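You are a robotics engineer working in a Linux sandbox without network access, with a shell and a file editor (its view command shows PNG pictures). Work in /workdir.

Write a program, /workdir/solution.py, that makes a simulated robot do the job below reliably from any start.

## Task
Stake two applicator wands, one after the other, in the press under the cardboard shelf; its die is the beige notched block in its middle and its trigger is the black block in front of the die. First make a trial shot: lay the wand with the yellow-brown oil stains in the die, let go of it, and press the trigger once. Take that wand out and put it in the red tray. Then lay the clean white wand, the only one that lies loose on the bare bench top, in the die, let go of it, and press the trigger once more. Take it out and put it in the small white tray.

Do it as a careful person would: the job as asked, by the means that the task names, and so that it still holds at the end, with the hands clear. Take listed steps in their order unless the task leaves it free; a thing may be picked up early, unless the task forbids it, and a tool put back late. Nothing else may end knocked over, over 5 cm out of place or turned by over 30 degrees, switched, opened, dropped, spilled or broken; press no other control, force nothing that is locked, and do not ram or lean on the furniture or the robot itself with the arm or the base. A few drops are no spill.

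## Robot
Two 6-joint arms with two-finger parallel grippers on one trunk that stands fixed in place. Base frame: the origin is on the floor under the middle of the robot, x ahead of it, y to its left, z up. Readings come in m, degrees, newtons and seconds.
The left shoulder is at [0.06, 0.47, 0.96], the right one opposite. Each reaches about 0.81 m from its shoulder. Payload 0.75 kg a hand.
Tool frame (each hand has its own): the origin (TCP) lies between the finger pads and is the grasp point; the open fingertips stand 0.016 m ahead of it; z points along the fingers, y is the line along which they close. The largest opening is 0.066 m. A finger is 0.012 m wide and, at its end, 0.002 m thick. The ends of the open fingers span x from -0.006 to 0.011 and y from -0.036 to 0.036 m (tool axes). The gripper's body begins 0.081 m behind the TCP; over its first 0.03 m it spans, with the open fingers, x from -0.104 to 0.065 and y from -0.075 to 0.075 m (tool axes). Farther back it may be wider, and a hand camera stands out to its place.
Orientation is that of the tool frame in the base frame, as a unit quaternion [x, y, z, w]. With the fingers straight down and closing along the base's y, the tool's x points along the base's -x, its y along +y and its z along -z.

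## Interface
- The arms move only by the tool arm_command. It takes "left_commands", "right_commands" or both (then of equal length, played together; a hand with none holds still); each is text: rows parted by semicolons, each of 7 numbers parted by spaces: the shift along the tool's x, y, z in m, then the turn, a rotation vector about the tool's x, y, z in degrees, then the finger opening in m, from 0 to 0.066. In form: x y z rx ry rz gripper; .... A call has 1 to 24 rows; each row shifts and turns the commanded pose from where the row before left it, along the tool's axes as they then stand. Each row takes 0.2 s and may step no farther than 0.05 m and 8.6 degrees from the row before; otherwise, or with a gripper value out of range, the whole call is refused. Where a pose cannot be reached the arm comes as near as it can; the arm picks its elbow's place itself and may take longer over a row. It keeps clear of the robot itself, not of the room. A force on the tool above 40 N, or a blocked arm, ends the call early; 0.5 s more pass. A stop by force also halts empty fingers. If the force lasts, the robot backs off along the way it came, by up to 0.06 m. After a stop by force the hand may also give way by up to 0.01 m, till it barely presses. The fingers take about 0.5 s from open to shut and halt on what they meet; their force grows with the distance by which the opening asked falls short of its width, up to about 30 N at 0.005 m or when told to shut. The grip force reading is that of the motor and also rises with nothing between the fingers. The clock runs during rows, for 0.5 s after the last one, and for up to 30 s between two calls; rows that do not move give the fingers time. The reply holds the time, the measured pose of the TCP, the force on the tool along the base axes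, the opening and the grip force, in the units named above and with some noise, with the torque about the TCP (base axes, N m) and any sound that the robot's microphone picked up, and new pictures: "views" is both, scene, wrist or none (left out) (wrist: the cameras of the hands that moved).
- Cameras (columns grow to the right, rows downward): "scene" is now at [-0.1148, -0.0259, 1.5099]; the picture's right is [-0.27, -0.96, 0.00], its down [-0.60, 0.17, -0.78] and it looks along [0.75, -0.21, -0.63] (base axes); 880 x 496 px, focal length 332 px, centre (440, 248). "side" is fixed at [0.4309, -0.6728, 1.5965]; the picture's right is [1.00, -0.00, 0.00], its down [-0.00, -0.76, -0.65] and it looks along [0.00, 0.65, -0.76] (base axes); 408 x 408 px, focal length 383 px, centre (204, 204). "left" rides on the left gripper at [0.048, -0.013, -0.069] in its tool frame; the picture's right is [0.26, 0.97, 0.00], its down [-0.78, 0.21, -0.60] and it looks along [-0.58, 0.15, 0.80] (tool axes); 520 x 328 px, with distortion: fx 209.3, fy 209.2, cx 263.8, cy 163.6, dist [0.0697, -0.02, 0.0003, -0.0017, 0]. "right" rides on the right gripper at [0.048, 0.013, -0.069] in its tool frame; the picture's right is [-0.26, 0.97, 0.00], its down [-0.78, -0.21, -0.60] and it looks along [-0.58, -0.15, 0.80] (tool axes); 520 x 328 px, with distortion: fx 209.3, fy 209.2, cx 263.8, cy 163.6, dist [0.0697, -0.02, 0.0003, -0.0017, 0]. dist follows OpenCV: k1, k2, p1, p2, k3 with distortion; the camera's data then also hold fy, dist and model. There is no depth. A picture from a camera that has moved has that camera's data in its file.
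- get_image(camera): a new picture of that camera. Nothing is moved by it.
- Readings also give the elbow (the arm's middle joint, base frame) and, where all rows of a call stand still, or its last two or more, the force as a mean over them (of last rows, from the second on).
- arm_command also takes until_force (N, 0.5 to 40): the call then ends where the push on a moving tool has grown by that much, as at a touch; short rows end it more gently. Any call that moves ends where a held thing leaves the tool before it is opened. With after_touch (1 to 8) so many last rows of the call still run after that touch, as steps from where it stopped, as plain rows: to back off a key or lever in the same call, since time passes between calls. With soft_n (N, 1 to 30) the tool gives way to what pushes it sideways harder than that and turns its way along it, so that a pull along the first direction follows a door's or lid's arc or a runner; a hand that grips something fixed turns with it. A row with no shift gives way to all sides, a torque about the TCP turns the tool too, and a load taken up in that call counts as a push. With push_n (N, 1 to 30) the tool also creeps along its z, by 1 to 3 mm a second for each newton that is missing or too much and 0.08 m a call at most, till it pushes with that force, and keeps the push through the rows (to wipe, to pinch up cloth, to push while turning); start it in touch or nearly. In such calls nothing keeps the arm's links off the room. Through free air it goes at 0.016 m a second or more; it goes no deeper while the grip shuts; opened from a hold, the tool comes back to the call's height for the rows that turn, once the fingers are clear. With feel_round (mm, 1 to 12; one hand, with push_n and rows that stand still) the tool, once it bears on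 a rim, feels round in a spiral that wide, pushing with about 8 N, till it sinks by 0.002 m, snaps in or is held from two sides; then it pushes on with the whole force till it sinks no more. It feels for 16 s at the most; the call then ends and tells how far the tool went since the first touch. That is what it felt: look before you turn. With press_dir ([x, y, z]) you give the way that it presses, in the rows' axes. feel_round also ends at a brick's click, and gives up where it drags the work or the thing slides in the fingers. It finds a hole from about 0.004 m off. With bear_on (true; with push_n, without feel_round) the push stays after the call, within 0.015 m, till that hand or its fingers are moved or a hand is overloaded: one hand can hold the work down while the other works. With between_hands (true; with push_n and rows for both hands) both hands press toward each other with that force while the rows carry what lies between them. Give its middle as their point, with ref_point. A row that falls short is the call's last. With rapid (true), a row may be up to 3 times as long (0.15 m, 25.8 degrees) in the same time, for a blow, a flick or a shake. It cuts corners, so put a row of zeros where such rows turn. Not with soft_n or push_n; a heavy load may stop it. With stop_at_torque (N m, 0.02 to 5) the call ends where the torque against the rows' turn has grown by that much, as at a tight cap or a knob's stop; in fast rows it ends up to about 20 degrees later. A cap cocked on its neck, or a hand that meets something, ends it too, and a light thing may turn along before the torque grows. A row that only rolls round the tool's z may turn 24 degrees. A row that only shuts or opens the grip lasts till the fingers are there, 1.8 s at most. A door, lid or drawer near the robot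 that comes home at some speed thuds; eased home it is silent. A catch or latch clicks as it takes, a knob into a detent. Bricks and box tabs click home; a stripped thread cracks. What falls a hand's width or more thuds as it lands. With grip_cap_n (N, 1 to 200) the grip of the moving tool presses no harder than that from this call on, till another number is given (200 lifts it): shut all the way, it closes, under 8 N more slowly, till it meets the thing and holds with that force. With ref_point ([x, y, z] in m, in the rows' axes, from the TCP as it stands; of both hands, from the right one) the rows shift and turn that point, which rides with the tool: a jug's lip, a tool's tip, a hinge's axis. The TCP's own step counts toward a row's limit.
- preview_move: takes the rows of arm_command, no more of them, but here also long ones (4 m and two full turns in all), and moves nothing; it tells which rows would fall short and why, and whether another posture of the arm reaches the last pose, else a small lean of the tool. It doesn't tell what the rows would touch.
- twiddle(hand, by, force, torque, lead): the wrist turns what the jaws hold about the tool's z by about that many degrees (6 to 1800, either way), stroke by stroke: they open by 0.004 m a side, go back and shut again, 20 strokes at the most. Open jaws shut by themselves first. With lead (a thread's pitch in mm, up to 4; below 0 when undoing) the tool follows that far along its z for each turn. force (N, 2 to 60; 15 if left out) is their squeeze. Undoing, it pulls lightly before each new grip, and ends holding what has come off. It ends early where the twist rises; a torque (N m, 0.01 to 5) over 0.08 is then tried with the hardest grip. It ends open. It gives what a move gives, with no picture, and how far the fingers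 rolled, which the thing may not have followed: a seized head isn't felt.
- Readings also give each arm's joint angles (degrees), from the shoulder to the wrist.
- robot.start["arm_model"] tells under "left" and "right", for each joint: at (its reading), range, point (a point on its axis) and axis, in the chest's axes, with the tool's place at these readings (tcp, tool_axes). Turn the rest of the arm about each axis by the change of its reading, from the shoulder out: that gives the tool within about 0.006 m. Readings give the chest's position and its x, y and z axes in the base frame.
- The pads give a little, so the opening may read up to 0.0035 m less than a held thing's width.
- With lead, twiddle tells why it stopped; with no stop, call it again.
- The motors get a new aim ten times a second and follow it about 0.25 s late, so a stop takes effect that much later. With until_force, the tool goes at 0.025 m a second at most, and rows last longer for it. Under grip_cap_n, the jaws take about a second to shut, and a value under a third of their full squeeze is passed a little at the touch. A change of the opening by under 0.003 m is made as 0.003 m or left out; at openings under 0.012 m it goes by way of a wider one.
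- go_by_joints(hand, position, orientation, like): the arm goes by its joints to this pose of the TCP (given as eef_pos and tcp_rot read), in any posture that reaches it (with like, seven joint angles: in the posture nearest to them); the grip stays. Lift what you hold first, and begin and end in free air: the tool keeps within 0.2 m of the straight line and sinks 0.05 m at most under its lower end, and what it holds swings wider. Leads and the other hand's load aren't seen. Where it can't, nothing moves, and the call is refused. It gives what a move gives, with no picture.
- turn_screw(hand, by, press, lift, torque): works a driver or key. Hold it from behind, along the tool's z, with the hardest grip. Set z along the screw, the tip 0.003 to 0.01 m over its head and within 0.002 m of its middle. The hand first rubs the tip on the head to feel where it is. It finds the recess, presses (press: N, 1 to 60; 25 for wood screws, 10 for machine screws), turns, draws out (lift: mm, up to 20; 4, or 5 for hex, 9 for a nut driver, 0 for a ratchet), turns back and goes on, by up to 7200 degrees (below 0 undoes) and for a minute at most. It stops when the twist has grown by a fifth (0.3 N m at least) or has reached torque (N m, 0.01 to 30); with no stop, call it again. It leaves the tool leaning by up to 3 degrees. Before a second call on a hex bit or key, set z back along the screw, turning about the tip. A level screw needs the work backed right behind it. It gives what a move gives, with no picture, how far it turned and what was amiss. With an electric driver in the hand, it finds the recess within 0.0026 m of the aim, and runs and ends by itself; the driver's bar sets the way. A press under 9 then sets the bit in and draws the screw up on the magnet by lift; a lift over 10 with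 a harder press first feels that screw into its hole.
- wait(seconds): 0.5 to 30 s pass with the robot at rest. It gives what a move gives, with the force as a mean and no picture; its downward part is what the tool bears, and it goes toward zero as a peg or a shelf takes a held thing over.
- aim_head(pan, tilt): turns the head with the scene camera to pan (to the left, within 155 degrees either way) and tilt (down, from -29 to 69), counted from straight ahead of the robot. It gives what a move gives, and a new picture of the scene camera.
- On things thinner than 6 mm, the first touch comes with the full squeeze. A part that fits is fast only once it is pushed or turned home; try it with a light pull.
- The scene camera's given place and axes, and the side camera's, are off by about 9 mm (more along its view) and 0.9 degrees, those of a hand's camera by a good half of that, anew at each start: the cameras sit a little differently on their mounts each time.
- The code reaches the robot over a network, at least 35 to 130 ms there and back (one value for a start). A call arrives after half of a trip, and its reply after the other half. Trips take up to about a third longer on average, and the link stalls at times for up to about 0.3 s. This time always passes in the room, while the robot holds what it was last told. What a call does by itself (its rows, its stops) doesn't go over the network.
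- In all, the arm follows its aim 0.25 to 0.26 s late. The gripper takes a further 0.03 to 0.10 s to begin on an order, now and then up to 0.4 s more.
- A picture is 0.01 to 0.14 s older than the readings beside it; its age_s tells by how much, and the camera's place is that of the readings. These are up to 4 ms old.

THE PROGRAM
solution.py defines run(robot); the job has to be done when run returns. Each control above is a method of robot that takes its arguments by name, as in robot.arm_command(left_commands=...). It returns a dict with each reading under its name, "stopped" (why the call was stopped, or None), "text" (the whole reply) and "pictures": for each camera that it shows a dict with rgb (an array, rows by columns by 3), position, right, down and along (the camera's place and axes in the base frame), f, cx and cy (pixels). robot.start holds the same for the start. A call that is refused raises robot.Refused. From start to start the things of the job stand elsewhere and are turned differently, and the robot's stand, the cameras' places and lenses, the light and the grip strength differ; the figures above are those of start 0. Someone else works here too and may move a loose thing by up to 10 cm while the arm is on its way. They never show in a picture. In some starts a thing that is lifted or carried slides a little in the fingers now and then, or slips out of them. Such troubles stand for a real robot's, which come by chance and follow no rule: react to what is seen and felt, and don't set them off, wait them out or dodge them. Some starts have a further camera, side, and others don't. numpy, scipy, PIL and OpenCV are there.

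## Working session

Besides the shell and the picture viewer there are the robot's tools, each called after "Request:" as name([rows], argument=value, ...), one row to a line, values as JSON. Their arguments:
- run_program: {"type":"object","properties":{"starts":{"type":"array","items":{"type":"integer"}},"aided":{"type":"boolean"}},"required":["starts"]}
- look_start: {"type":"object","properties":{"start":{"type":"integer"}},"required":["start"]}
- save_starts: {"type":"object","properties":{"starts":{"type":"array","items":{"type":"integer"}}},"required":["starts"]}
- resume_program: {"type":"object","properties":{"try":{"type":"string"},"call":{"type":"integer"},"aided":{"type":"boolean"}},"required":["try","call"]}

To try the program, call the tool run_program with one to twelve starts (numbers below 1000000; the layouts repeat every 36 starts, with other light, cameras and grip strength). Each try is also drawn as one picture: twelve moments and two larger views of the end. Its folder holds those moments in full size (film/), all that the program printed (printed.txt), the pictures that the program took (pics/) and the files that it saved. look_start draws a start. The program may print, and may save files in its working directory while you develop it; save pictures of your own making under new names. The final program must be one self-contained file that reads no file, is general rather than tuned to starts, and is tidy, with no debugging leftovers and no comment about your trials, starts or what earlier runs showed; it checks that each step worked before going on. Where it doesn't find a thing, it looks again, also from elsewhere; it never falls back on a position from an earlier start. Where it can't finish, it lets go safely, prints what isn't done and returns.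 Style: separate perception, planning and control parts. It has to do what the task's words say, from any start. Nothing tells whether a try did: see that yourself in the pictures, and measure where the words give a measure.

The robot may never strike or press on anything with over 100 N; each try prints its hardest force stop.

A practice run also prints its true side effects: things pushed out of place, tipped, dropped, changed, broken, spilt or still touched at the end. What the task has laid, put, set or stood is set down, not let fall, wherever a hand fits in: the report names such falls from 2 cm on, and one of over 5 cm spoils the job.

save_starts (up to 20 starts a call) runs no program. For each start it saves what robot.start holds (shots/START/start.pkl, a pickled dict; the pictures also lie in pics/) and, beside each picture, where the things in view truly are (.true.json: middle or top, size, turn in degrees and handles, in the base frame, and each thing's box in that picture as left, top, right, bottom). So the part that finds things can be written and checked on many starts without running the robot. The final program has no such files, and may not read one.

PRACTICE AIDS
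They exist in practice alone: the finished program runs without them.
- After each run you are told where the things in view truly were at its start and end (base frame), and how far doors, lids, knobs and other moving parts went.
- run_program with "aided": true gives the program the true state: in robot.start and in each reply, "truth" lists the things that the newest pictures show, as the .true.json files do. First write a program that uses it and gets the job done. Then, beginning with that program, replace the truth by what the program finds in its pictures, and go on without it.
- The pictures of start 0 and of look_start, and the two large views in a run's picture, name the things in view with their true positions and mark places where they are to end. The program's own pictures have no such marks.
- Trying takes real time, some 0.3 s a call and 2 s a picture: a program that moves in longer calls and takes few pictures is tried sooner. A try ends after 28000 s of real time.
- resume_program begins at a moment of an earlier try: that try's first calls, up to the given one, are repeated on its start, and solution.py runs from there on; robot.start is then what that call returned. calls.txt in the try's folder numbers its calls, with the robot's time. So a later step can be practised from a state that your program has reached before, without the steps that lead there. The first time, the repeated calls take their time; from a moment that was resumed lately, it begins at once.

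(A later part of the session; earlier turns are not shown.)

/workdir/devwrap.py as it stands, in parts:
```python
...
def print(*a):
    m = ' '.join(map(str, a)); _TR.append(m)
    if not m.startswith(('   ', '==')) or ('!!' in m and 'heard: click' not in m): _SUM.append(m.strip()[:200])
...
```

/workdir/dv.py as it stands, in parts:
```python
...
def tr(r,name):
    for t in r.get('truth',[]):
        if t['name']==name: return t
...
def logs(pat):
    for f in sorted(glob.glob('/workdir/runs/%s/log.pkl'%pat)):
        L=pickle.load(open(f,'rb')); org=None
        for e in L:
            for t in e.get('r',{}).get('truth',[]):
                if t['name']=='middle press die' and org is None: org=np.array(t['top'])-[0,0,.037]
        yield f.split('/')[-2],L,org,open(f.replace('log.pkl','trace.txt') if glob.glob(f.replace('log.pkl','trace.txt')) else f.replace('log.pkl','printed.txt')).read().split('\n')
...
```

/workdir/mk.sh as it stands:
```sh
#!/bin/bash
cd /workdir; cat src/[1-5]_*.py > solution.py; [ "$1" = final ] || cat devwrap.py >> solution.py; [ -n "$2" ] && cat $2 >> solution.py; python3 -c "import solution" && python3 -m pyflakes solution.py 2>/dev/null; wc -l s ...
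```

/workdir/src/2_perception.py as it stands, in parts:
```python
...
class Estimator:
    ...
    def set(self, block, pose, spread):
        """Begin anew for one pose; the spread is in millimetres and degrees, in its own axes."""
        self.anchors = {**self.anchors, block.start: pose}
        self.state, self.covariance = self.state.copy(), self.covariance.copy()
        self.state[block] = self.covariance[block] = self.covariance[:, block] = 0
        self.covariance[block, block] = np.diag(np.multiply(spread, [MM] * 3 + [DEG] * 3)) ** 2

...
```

```bash
cd /workdir; python t84.py "053*"; grep -h "fingers ->\|setback" runs/053*/trace.txt | awk '{printf "%s/%s ", $4,$6}'
```

```text
053_start60020 intool y z | gap | dz per call from closing | trig per call
 l 117 -0.9 13.3 | 16.8 16.8 | -0.9  0.0  1.5  1.4 | 0.0 0.0 0.0 0.0 | yaw 0.0 -1.0 -1.0 
 l 161  0.1 12.4 | 17.2 17.2 |  0.2  0.1  3.4 45.8 | 0.0 0.0 0.0 0.0 | yaw 1.0 2.0 1.0 
 l 208  0.1 14.1 | 17.2 17.2 | -0.7 -0.2  0.5  0.1 | 0.0 0.2 0.0 0.0 | yaw 0.0 1.0 1.0 
 l 256  0.5 14.5 | 16.8 16.8 |  0.0  0.1  1.5  0.1 | 0.0 0.0 0.0 0.0 | yaw 1.0 1.0 1.0 
 l 305  0.3 12.9 | 17.2 17.2 | -0.3  0.1  0.0  2.0 | 0.0 0.0 0.0 0.0 | yaw 3.0 0.0 0.0 
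 l 351  0.5 12.7 | 17.2 16.8 |  0.8 -0.2  0.3  0.9 | 0.7 1.0 0.7 0.0 | yaw 3.0 5.0 5.0 
 l 396  1.0 14.8 | 17.2 17.2 | -0.6  0.0  0.1  0.4 | 0.0 0.0 0.0 0.0 | yaw 2.0 1.0 1.0 
 l 441  0.6 15.0 | 16.8 16.8 |  0.5 -0.2  0.6  0.8 | 0.0 0.0 0.0 0.0 | yaw 1.0 2.0 1.0 
 l 484 -0.5 13.2 | 17.2 17.2 |  0.4 -0.1  0.8  0.3 | 0.0 0.0 0.0 0.0 | yaw 1.0 0.0 1.0 
 l 529 -0.4 14.6 | 16.8 16.8 |  0.1  0.0  1.2  1.4 | 0.0 0.0 0.0 0.0 | yaw 1.0 1.0 2.0 
 l 577 -0.1 12.2 | 16.8 16.8 | -0.4  0.6  1.0  2.7 | 0.0 0.0 0.0 0.0 | yaw 0.0 0.0 0.0 
053_start60025 intool y z | gap | dz per call from closing | trig per call
 l 103 -0.8 15.2 | 17.2 17.2 |  0.2 -0.2  2.6 45.4 | 0.0 0.0 0.0 0.0 | yaw -1.0 4.0 4.0 
 l 140  0.6 14.8 | 17.2 17.2 |  0.9 -0.1 -0.2  6.7 | 0.0 0.0 0.0 0.0 | yaw 1.0 0.0 0.0 
 l 176 -0.7 15.7 | 17.2 17.2 |  0.4 -0.2  6.4 41.4 | 0.0 0.0 0.0 0.0 | yaw 0.0 2.0 0.0 
 l 214 -0.3 15.6 | 16.9 16.9 | -0.1 -0.1  3.1 46.1 | 0.0 0.0 0.0 0.0 | yaw 1.0 2.0 1.0 
 l 250 -0.2 15.0 | 17.2 17.2 | -0.2  0.0  4.8 38.8 | 0.1 0.1 0.0 0.0 | yaw 1.0 1.0 2.0 
 l 285 -0.2 15.7 | 16.9 16.9 |  0.9 -0.3  2.7 45.0 | 0.0 0.0 0.0 0.0 | yaw 1.0 1.0 1.0 
 l 319  0.1 15.6 | 17.2 17.2 |  0.4 -0.5  1.0  1.2 | 0.0 0.1 0.0 0.0 | yaw 0.0 0.0 0.0 
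 l 357  0.0 15.2 | 17.2 17.2 | -0.2  0.0  3.5 45.1 | 0.0 0.0 0.0 0.0 | yaw 0.0 1.0 1.0 
 l 394  0.0 16.1 | 17.2 17.2 |  0.9 -0.3  1.0  3.0 | 0.0 0.0 0.0 0.0 | yaw 2.0 2.0 2.0 
 l 432 -0.7 15.6 | 17.2 17.2 |  0.1 -0.1  2.5 46.0 | 0.0 0.0 0.0 0.0 | yaw 1.0 2.0 2.0 
 l 468 -0.3 14.9 | 16.9 16.9 | -0.2 -0.2  4.1 42.4 | 0.0 0.2 0.0 0.0 | yaw 1.0 0.0 -1.0 
17.5/12.8 17.2/12.4 16.8/11.7 17.2/9.9 17.2/12.7 16.8/9.4 17.2/9.9 16.8/9.7 17.2/13.1 16.8/10.0 17.2/9.2 16.8/8.7 16.8/10.0 17.4/12.9 16.9/9.5 17.2/14.5 17.2/12.6 17.2/12.2 16.9/11.7 17.2/12.1 16.9/12.1 17.2/12.9 17.2/12.2 17.2/13.0 17.2/12.5 16.9/12.6 
```

```bash
cd /workdir; cat > exp41.py <<'E'

# ---- experiment: force the re-laying paths ----
import sys as _sys
_in_die=in_die; _S['forced']=set()
def in_die(wand,*a):
    who=_sys._getframe(1).f_code.co_name
    if _S.get('cur')=='left' and who in('load','unload') and who not in _S['forced']:
        _S['forced'].add(who); print('FORCED '+who); return False
    return _in_die(wand,*a)
E
./mk.sh dev exp41.py
```

```text
1701 solution.py
```

Request:
run_program(starts=[60030], aided=true)

```text
start 60030: the program ran to its end; ended at 597 s after 364 calls; force stops 0; side effects: none; picture: runs/054_start60030/film.png
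truly, at the start (base frame, m): oil-stained wand middle [0.465, -0.297, 0.759], turned 0.0 degrees; middle press die top [0.485, 0.007, 0.787], turned -90.0 degrees; middle press trigger middle [0.474, -0.005, 0.785], slid to -0.0 (shut 0.0, open 0.003); reject tray middle [0.569, -0.415, 0.767], turned -70.0 degrees; applicator wand middle [0.495, 0.316, 0.759], turned -71.0 degrees; weighing tray middle [0.6, 0.372, 0.76], turned -179.0 degrees; staking pin middle [0.511, -0.072, 0.796], slid to -0.0 (shut 0.0, open 0.006); staking pin middle [0.511, 0.061, 0.796], slid to -0.0 (shut 0.0, open 0.006); wand stem middle [0.696, 0.052, 0.905], turned 146.0 degrees
truly, at the end (base frame, m): oil-stained wand middle [0.577, -0.412, 0.762], turned 68.0 degrees; middle press die top [0.485, 0.007, 0.787], turned -90.0 degrees; middle press trigger middle [0.474, -0.005, 0.785], slid to -0.0 (shut 0.0, open 0.003); reject tray middle [0.569, -0.415, 0.767], turned -70.0 degrees; applicator wand middle [0.591, 0.367, 0.762], turned -110.0 degrees; weighing tray middle [0.6, 0.372, 0.76], turned -179.0 degrees; square bottle cap middle [0.485, 0.427, 0.763], turned -42.0 degrees; masking tape roll middle [0.604, 0.258, 0.803], turned -20.0 degrees; wide tape roll middle [0.603, 0.256, 0.772], turned -70.0 degrees; staking pin middle [0.511, 0.061, 0.796], slid to -0.0 (shut 0.0, open 0.006); flocked tip middle [0.624, 0.357, 0.758], turned -110.0 degrees; wand stem middle [0.696, 0.169, 0.905], turned 128.0 degrees; fan head middle [0.542, 0.622, 0.878], turned to -0.0 degrees (shut 0.0, open 45.0); fan rotor middle [0.542, 0.628, 0.88], turned to 0.0 degrees (shut 0.0, open 360.0); tissue pack middle [0.617, 0.502, 0.767], turned -8.0 degrees; wand stem middle [0.694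, 0.145, 0.905], turned -72.0 degrees
truly, parts that move: middle press trigger slides from 0 (shut) to 3 (open) mm: -0 at the start, -0 to 2.4 on the way, -0 at the end; staking pin slides from 0 (shut) to 6 (open) mm: -0 at the start, -0 to 4.9 on the way, -0 at the end; fan head turns from 0 (shut) to 45 (open) degrees: -0 at the start, -0 to -0 on the way, -0 at the end; fan rotor turns from 0 (shut) to 360 (open) degrees: 0 at the start, 0 to 0 on the way, 0 at the end; middle press air lever turns from 90 (shut) to 0 (open) degrees: 0 at the start, 0 to 0 on the way, 0 at the end; fan switch slides from 0 (shut) to 12 (open) mm: 0 at the start, 0 to 0 on the way, 0 at the end
die#98 [ 1 -1 46] t90 | die#100 [ 1 -1 46] t90 | CLICK#112 | die#122 [ 1  0 46] t90 | tray#158 [  92 -419   12] t96 | die#256 [-1  1 46] t90 | FORCED load | die#293 [ 2  0 46] t90 | die#296 [ 2  0 46] t90 | CLICK#308 | die#320 [ 2 -1 46] t90 | FORCED unload | tray#363 [106 360  12] t96 | both wands are staked and in their trays | calls 364 cpu 76
```

```bash
cd /workdir; python t84.py "054*"; grep "^==\|FORCED" runs/054*/trace.txt | tr '\n' ' '
```

```text
054_start60030 intool y z | gap | dz per call from closing | trig per call
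 r 134 -0.1 12.0 | 17.5 17.5 | -0.6  0.0  1.7 45.0 | 0.0 0.0 0.0 0.0 | yaw 0.0 0.0 -1.0 
 l 268 -1.2 12.5 | 17.5 17.5 | -0.1  0.0  4.4 41.0 | 0.0 0.0 0.0 0.0 | yaw -1.0 0.0 0.0 
 l 333  0.1 12.4 | 17.5 17.5 | -0.3 -0.1  1.6 44.8 | 0.0 0.0 0.0 0.0 | yaw 2.0 2.0 2.0 
  press 98 0.4(Fz6) 1.2(Fz6) 1.7(Fz6) 2.4C(Fz7) | [ 1 -1 46] y1 t90 -> [ 1  0 46] y0 t90
  press 294 0.2(Fz5) 1.4(Fz7) 2.1C(Fz6) | [  92 -419   12] y-22 t96 -> [  92 -419   12] y-22 t96
== right find_press #2 == right find_tray #10 == right find_wand #19 == right take_loose #21 == right put_down #43 == right release #47 == right take_loose #55 == right lay_in_die #78 == right release #88 == right press_trigger #98 == right get_clear #115 == right over_die #120 == right take_from_die #122 == right lay_in_tray #138 == right find_tray #138 == right release #145 == right lies_in_tray #155 == right find_tray #156 == left find_press #159 == left find_tray #168 == left find_wand #170 == left take_loose #172 == left put_down #197 == left release #203 == left take_loose #212 == left lay_in_die #236 == left release #247 FORCED load == left take_from_die #256 == left lay_in_die #272 == left release #283 == right press_trigger #294 == right get_clear #312 == left over_die #318 FORCED unload == left take_from_die #320 == left lay_in_tray #338 == left find_tray #338 == left release #348 == left lies_in_tray #358 == left find_tray #359 
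```

Request:
run_program(starts=[60020,60025], aided=true)

```text
start 60020: the program ran to its end; ended at 589 s after 399 calls; force stops 0; side effects: none; picture: runs/055_start60020/film.png
truly, at the start (base frame, m): oil-stained wand middle [0.515, -0.347, 0.759], turned 0.0 degrees; middle press die top [0.535, -0.043, 0.787], turned -90.0 degrees; middle press trigger middle [0.524, -0.055, 0.785], slid to -0.0 (shut 0.0, open 0.003); reject tray middle [0.714, -0.452, 0.767], turned 142.0 degrees; applicator wand middle [0.544, 0.266, 0.759], turned -71.0 degrees; weighing tray middle [0.65, 0.335, 0.76], turned 0.0 degrees; flocked tip middle [0.511, 0.255, 0.759], turned -71.0 degrees; staking pin middle [0.561, -0.122, 0.796], slid to -0.0 (shut 0.0, open 0.006); masking tape roll middle [0.654, 0.208, 0.803], turned -20.0 degrees; square bottle cap middle [0.535, 0.377, 0.763], turned -42.0 degrees; wide tape roll middle [0.653, 0.206, 0.772], turned -70.0 degrees; wand stem middle [0.746, 0.119, 0.905], turned 128.0 degrees; wand stem middle [0.758, 0.07, 0.905], turned 118.0 degrees; wand stem middle [0.744, 0.095, 0.905], turned -72.0 degrees; wand stem middle [0.746, 0.002, 0.905], turned 146.0 degrees
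truly, at the end (base frame, m): oil-stained wand middle [0.721, -0.445, 0.763], turned 74.0 degrees; middle press die top [0.535, -0.043, 0.787], turned -90.0 degrees; middle press trigger middle [0.524, -0.055, 0.785], slid to -0.0 (shut 0.0, open 0.003); reject tray middle [0.714, -0.452, 0.767], turned 142.0 degrees; applicator wand middle [0.637, 0.344, 0.762], turned -106.0 degrees; weighing tray middle [0.65, 0.335, 0.76], turned 0.0 degrees; square bottle cap middle [0.535, 0.377, 0.763], turned -42.0 degrees; masking tape roll middle [0.654, 0.208, 0.803], turned -20.0 degrees; wide tape roll middle [0.653, 0.206, 0.772], turned -70.0 degrees; staking pin middle [0.561, 0.011, 0.796], slid to -0.0 (shut 0.0, open 0.006); flocked tip middle [0.672, 0.345, 0.758], turned -108.0 degrees; wand stem middle [0.746, 0.119, 0.905], turned 128.0 degrees; fan head middle [0.592, 0.572, 0.878], turned to -0.0 degrees (shut 0.0, open 45.0); fan rotor middle [0.592, 0.578, 0.88], turned to 0.0 degrees (shut 0.0, open 360.0); tissue pack middle [0.667, 0.452, 0.767], turned -8.0 degrees; wand stem middle [0.744, 0.095, 0.905], turned -72.0 degrees
truly, parts that move: middle press trigger slides from 0 (shut) to 3 (open) mm: -0 at the start, -0 to 3 on the way, -0 at the end; staking pin slides from 0 (shut) to 6 (open) mm: -0 at the start, -0 to 4.9 on the way, -0 at the end; fan head turns from 0 (shut) to 45 (open) degrees: -0 at the start, -0 to -0 on the way, -0 at the end; fan rotor turns from 0 (shut) to 360 (open) degrees: 0 at the start, 0 to 0 on the way, 0 at the end; middle press air lever turns from 90 (shut) to 0 (open) degrees: 0 at the start, 0 to 0 on the way, 0 at the end; fan switch slides from 0 (shut) to 12 (open) mm: 0 at the start, 0 to 0 on the way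, 0 at the end; stapler arm turns from 0 (shut) to 9 (open) degrees: -0 at the start, -0 to -0 on the way, -0 at the end
die#99 [ 2  1 46] t90 | die#101 [ 2  1 46] t90 | CLICK#113 | die#124 [ 2  0 46] t90 | tray#163 [ 186 -402   13] t90 | die#270 [ 2  0 46] t90 | FORCED load | die#307 [ 1  1 46] t90 | die#309 [ 1  1 46] t90 | CLICK#322 | die#336 [ 2  0 46] t90 | FORCED unload | die#339 [ 2  0 46] t90 | die#342 [ 2  0 46] t90 | tray#398 [102 387  12] t96 | both wands are staked and in their trays | calls 399 cpu 62

start 60025: the program ran to its end; ended at 605 s after 375 calls; force stops 0; side effects: none; picture: runs/055_start60025/film.png
truly, at the start (base frame, m): oil-stained wand middle [0.515, -0.397, 0.759], turned 0.0 degrees; middle press die top [0.535, -0.093, 0.787], turned -90.0 degrees; middle press trigger middle [0.524, -0.105, 0.785], slid to -0.0 (shut 0.0, open 0.003); reject tray middle [0.627, -0.394, 0.767], turned -1.0 degrees; applicator wand middle [0.545, 0.216, 0.759], turned -71.0 degrees; weighing tray middle [0.65, 0.285, 0.76], turned 0.0 degrees; staking pin middle [0.561, -0.172, 0.796], slid to -0.0 (shut 0.0, open 0.006); flocked tip middle [0.511, 0.205, 0.759], turned -71.0 degrees; masking tape roll middle [0.654, 0.158, 0.803], turned -20.0 degrees; square bottle cap middle [0.535, 0.327, 0.763], turned -42.0 degrees; wide tape roll middle [0.653, 0.156, 0.772], turned -70.0 degrees; wand stem middle [0.746, 0.069, 0.905], turned 128.0 degrees; wand stem middle [0.746, -0.048, 0.905], turned 146.0 degrees; wand stem middle [0.758, 0.019, 0.905], turned 118.0 degrees; wand stem middle [0.744, 0.045, 0.905], turned -72.0 degrees; wand stem middle [0.771, -0.049, 0.905], turned 178.0 degrees
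truly, at the end (base frame, m): oil-stained wand middle [0.598, -0.401, 0.763], turned -91.0 degrees; middle press die top [0.535, -0.093, 0.787], turned -90.0 degrees; middle press trigger middle [0.524, -0.105, 0.785], slid to -0.0 (shut 0.0, open 0.003); reject tray middle [0.627, -0.394, 0.767], turned -1.0 degrees; applicator wand middle [0.642, 0.291, 0.762], turned -124.0 degrees; weighing tray middle [0.651, 0.285, 0.76], turned 0.0 degrees; square bottle cap middle [0.535, 0.327, 0.763], turned -42.0 degrees; masking tape roll middle [0.654, 0.158, 0.803], turned -20.0 degrees; wide tape roll middle [0.653, 0.156, 0.772], turned -70.0 degrees; staking pin middle [0.561, -0.039, 0.796], slid to -0.0 (shut 0.0, open 0.006); flocked tip middle [0.675, 0.282, 0.758], turned -124.0 degrees; wand stem middle [0.746, 0.069, 0.905], turned 128.0 degrees; fan head middle [0.592, 0.522, 0.878], turned to -0.0 degrees (shut 0.0, open 45.0); fan rotor middle [0.592, 0.528, 0.88], turned to 0.0 degrees (shut 0.0, open 360.0); wand stem middle [0.744, 0.045, 0.905], turned -72.0 degrees; tissue pack middle [0.667, 0.402, 0.767], turned -8.0 degrees
truly, parts that move: middle press trigger slides from 0 (shut) to 3 (open) mm: -0 at the start, -0 to 2.5 on the way, -0 at the end; staking pin slides from 0 (shut) to 6 (open) mm: -0 at the start, -0 to 4.9 on the way, -0 at the end; fan head turns from 0 (shut) to 45 (open) degrees: -0 at the start, -0 to -0 on the way, -0 at the end; fan rotor turns from 0 (shut) to 360 (open) degrees: 0 at the start, 0 to 0 on the way, 0 at the end; middle press air lever turns from 90 (shut) to 0 (open) degrees: 0 at the start, 0 to 0 on the way, 0 at the end; fan switch slides from 0 (shut) to 12 (open) mm: 0 at the start, 0 to 0 on the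 way, 0 at the end; stapler arm turns from 0 (shut) to 9 (open) degrees: -0 at the start, -0 to -0 on the way, -0 at the end
die#98 [ 1  1 46] t90 | die#100 [ 1  1 46] t90 | CLICK#113 | die#125 [ 1  0 46] t90 | tray#163 [  63 -308   13] t90 | die#263 [ 1  1 46] t90 | FORCED load | die#302 [ 2 -1 46] t90 | die#304 [ 2 -1 46] t90 | CLICK#317 | die#329 [ 2 -1 46] t90 | FORCED unload | die#332 [ 2 -1 46] t90 | die#335 [ 2 -1 46] t90 | tray#374 [107 384  12] t96 | both wands are staked and in their trays | calls 375 cpu 56
```

```bash
cd /workdir; python t84.py "055*"; for d in runs/055*; do grep "^==\|FORCED" $d/trace.txt | sed -n '/left find_press/,$p' | tr '\n' ' '; echo; done
```

```text
055_start60020 intool y z | gap | dz per call from closing | trig per call
 r 136  1.0 12.3 | 17.2 17.2 | -0.1 -0.2  0.6  1.8 | 0.0 0.0 0.0 0.0 | yaw 0.0 0.0 -1.0 
 r 283  0.9 12.4 | 17.2 17.2 | -0.6 -0.1  0.8  2.9 | 0.0 0.0 0.0 0.0 | yaw -16.0 -16.0 -16.0 
 l 355 -1.0 14.7 | 16.8 16.8 | -0.4 -0.3  2.1 45.7 | 0.0 0.3 0.0 0.0 | yaw 1.0 2.0 3.0 
  press 99 0.5(Fz6) 1.5(Fz6) 2.9C(Fz7) 0.9(Fz-6) | [ 2  1 46] y-2 t90 -> [ 2  0 46] y0 t90
  press 307 0.5(Fz6) 1.1(Fz6) 1.1(Fz7) 1.7(Fz7) 3.0C(Fz8) 1.5(Fz-6) 0.9(Fz-6) | [ 186 -402   13] y-16 t90 -> [ 186 -402   13] y-16 t90
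055_start60025 intool y z | gap | dz per call from closing | trig per call
 r 138  0.3 10.0 | 17.2 17.2 | -0.1 -0.1  0.1  1.2 | 0.0 0.0 0.0 0.0 | yaw 0.0 0.0 0.0 
 r 275 -1.1 12.2 | 17.4 17.4 | -0.7 -0.1  0.2  0.5 | 0.1 0.2 0.0 0.0 | yaw -1.0 -1.0 -1.0 
 l 346  0.4 15.3 | 17.2 17.2 |  0.1  0.0  1.6 46.7 | 0.0 0.0 0.0 0.0 | yaw 1.0 1.0 1.0 
  press 98 0.4(Fz7) 1.3(Fz7) 2.0C(Fz7) 0.6(Fz-7) | [ 1  1 46] y0 t90 -> [ 1  0 46] y0 t90
  press 302 0.2(Fz6) 1.5(Fz7) 2.5C(Fz7) 2.0(Fz-7) 1.3(Fz-8) | [  63 -308   13] y-1 t90 -> [  63 -308   13] y-1 t90
== left find_press #164 == left find_tray #172 == left find_wand #176 == left take_loose #180 == left put_down #202 == left release #208 == left take_loose #216 == left lay_in_die #247 == left release #258 == right over_die #268 FORCED load == right take_from_die #270 == right lay_in_die #288 == right release #298 == right press_trigger #307 == right get_clear #327 == left over_die #334 FORCED unload == right over_die #337 == left over_die #340 == left take_from_die #342 == left lay_in_tray #361 == left find_tray #361 == left release #378 == left lies_in_tray #387 == left find_tray #395 
== left find_press #164 == left find_tray #172 == left find_wand #174 == left take_loose #176 == left put_down #198 == left release #204 == left take_loose #213 == left lay_in_die #234 == left release #251 == right over_die #261 FORCED load == right take_from_die #263 == right lay_in_die #281 == right release #292 == right press_trigger #302 == right get_clear #321 == left over_die #327 FORCED unload == right over_die #330 == left over_die #333 == left take_from_die #335 == left lay_in_tray #350 == left find_tray #350 == left release #363 == left lies_in_tray #371 == left find_tray #372 
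```

```bash
cd /workdir; cat > t93.py <<'E'
from dv import *
for pat in sys.argv[1:]:
  for name,L,org,T in logs(pat):
    row=[]
    for e in L:
        if 'r' not in e: continue
        r=e['r']; t=tr(r,'middle press trigger'); p=tr(r,'staking pin')
        if t and (abs(t['now'])>.00045 or p and abs(p['now'])>.0003) or 'click' in r['text']:
            row.append('#%d %.1f/%s%s'%(e['n'],t['now']*1000 if t else -1,'%.1f'%(p['now']*1000) if p else '-','C'*('click' in r['text'])))
    print(name,' '.join(row))
E
python t93.py "05[1345]*"
```

```text
051_start60016 #101 1.4/4.9 #102 2.4/4.9C #260 1.0/-0.0 #261 0.9/-0.0 #262 2.3/4.9C
051_start60020 #111 0.5/-0.0 #112 2.2/4.8C #288 1.8/4.9C #289 1.4/4.9 #316 1.3/4.1
051_start60025 #112 0.9/-0.0 #113 1.9/4.9C #114 1.3/4.9 #270 1.6/4.9 #271 2.6/4.9C #272 0.8/-0.0
051_start60043 #101 0.6/-0.0 #102 1.4/5.0C #260 1.1/-0.0 #261 1.7/4.9C
053_start60020 #351 0.7/-0.0 #352 1.0/-0.0 #353 0.7/-0.0
053_start60025 
054_start60030 #110 1.2/-0.0 #111 1.7/4.9 #112 2.4/4.9C #307 1.4/4.9 #308 2.1/4.9C
055_start60020 #111 0.5/-0.0 #112 1.5/4.9 #113 2.9/4.9C #114 0.9/-0.0 #318 0.5/-0.0 #319 1.1/-0.0 #320 1.1/-0.0 #321 1.7/4.9 #322 3.0/4.9C #323 1.5/4.9 #324 0.9/2.0
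055_start60025 #112 1.3/4.9 #113 2.0/4.9C #114 0.6/-0.0 #316 1.5/4.9 #317 2.5/4.9C #318 2.0/4.9 #319 1.3/4.9
```

```bash
cd /workdir; ./mk.sh final; sed -n 186,194p src/3_planning.py; grep -n -i "trial\|start [0-9]\|run [0-9]\|earlier\|debug\|todo\|truth\|open(" solution.py; sed -n 1,24p solution.py; python3 - <<'E'
import ast,re
src=open('/workdir/solution.py').read(); t=ast.parse(src)
names=set()
for n in ast.walk(t):
    if isinstance(n,(ast.FunctionDef,ast.ClassDef)): names.add(n.name)
for n in t.body:
    if isinstance(n,ast.Assign):
        for x in ast.walk(n.targets[0]):
            if isinstance(x,ast.Name): names.add(x.id)
    if isinstance(n,(ast.Import,ast.ImportFrom)):
        for a in n.names: names.add((a.asname or a.name).split('.')[0])
print('unused:',[n for n in names if len(re.findall(r'\b'+n+r'\b',src))<2])
E
```

```text
1603 solution.py
        return self.holds_for(wand, np.add(self.die_pitches(), LAYING_DIP))

    def laying_stance(self, hold):
        """The tool's pose for letting a wand go in the die.

        The cap slides out along the fingers, so the hand is swung round the notch till their ends are in line with it.
        """
        tool = self.stance(resting(LAID, LAYING_DIP, TRIGGER[5] + LAYING_GAP), hold, -6 * MM)
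        if tool is None:
545:            def misses(trial):
546:                found = view.project(transform(self.seen(view, block, trial), points))
"""Stake two applicator wands in the press and sort them into their trays.

The parts, in order: geometry, perception, planning, control, the job.

Lengths are in metres and angles in radians unless said otherwise; poses are 4 x 4 matrices.
The station frame is fixed to the press: its origin lies on the bench top under the middle of
a laid wand's body, x runs along the die's notch towards the shelf, y to the left and z up.
A wand's frame sits in the middle of its cap, with x towards the tip.
"""
import contextlib
import functools
import itertools
from collections import namedtuple

import cv2
import numpy as np
from numpy.linalg import inv, norm
from scipy.spatial.transform import Rotation

# ======================================================================================
# Geometry
# ======================================================================================
MM = 0.001
DEG = np.pi / 180
unused: []
```

```bash
cd /workdir; python3 - <<'E'
p='src/3_planning.py'; s=open(p).read()
old="        The cap slides out along the fingers, so the hand is swung round the notch till their ends are in line with it.\n"
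new="        The cap slides out along the fingers, so the hand is swung round the notch till their ends\n        are in line with it.\n"
assert old in s; open(p,'w').write(s.replace(old,new))
E
./mk.sh final; awk 'length>118' solution.py | wc -l; cp solution.py final_w13.py
```

```text
1604 solution.py
0
```

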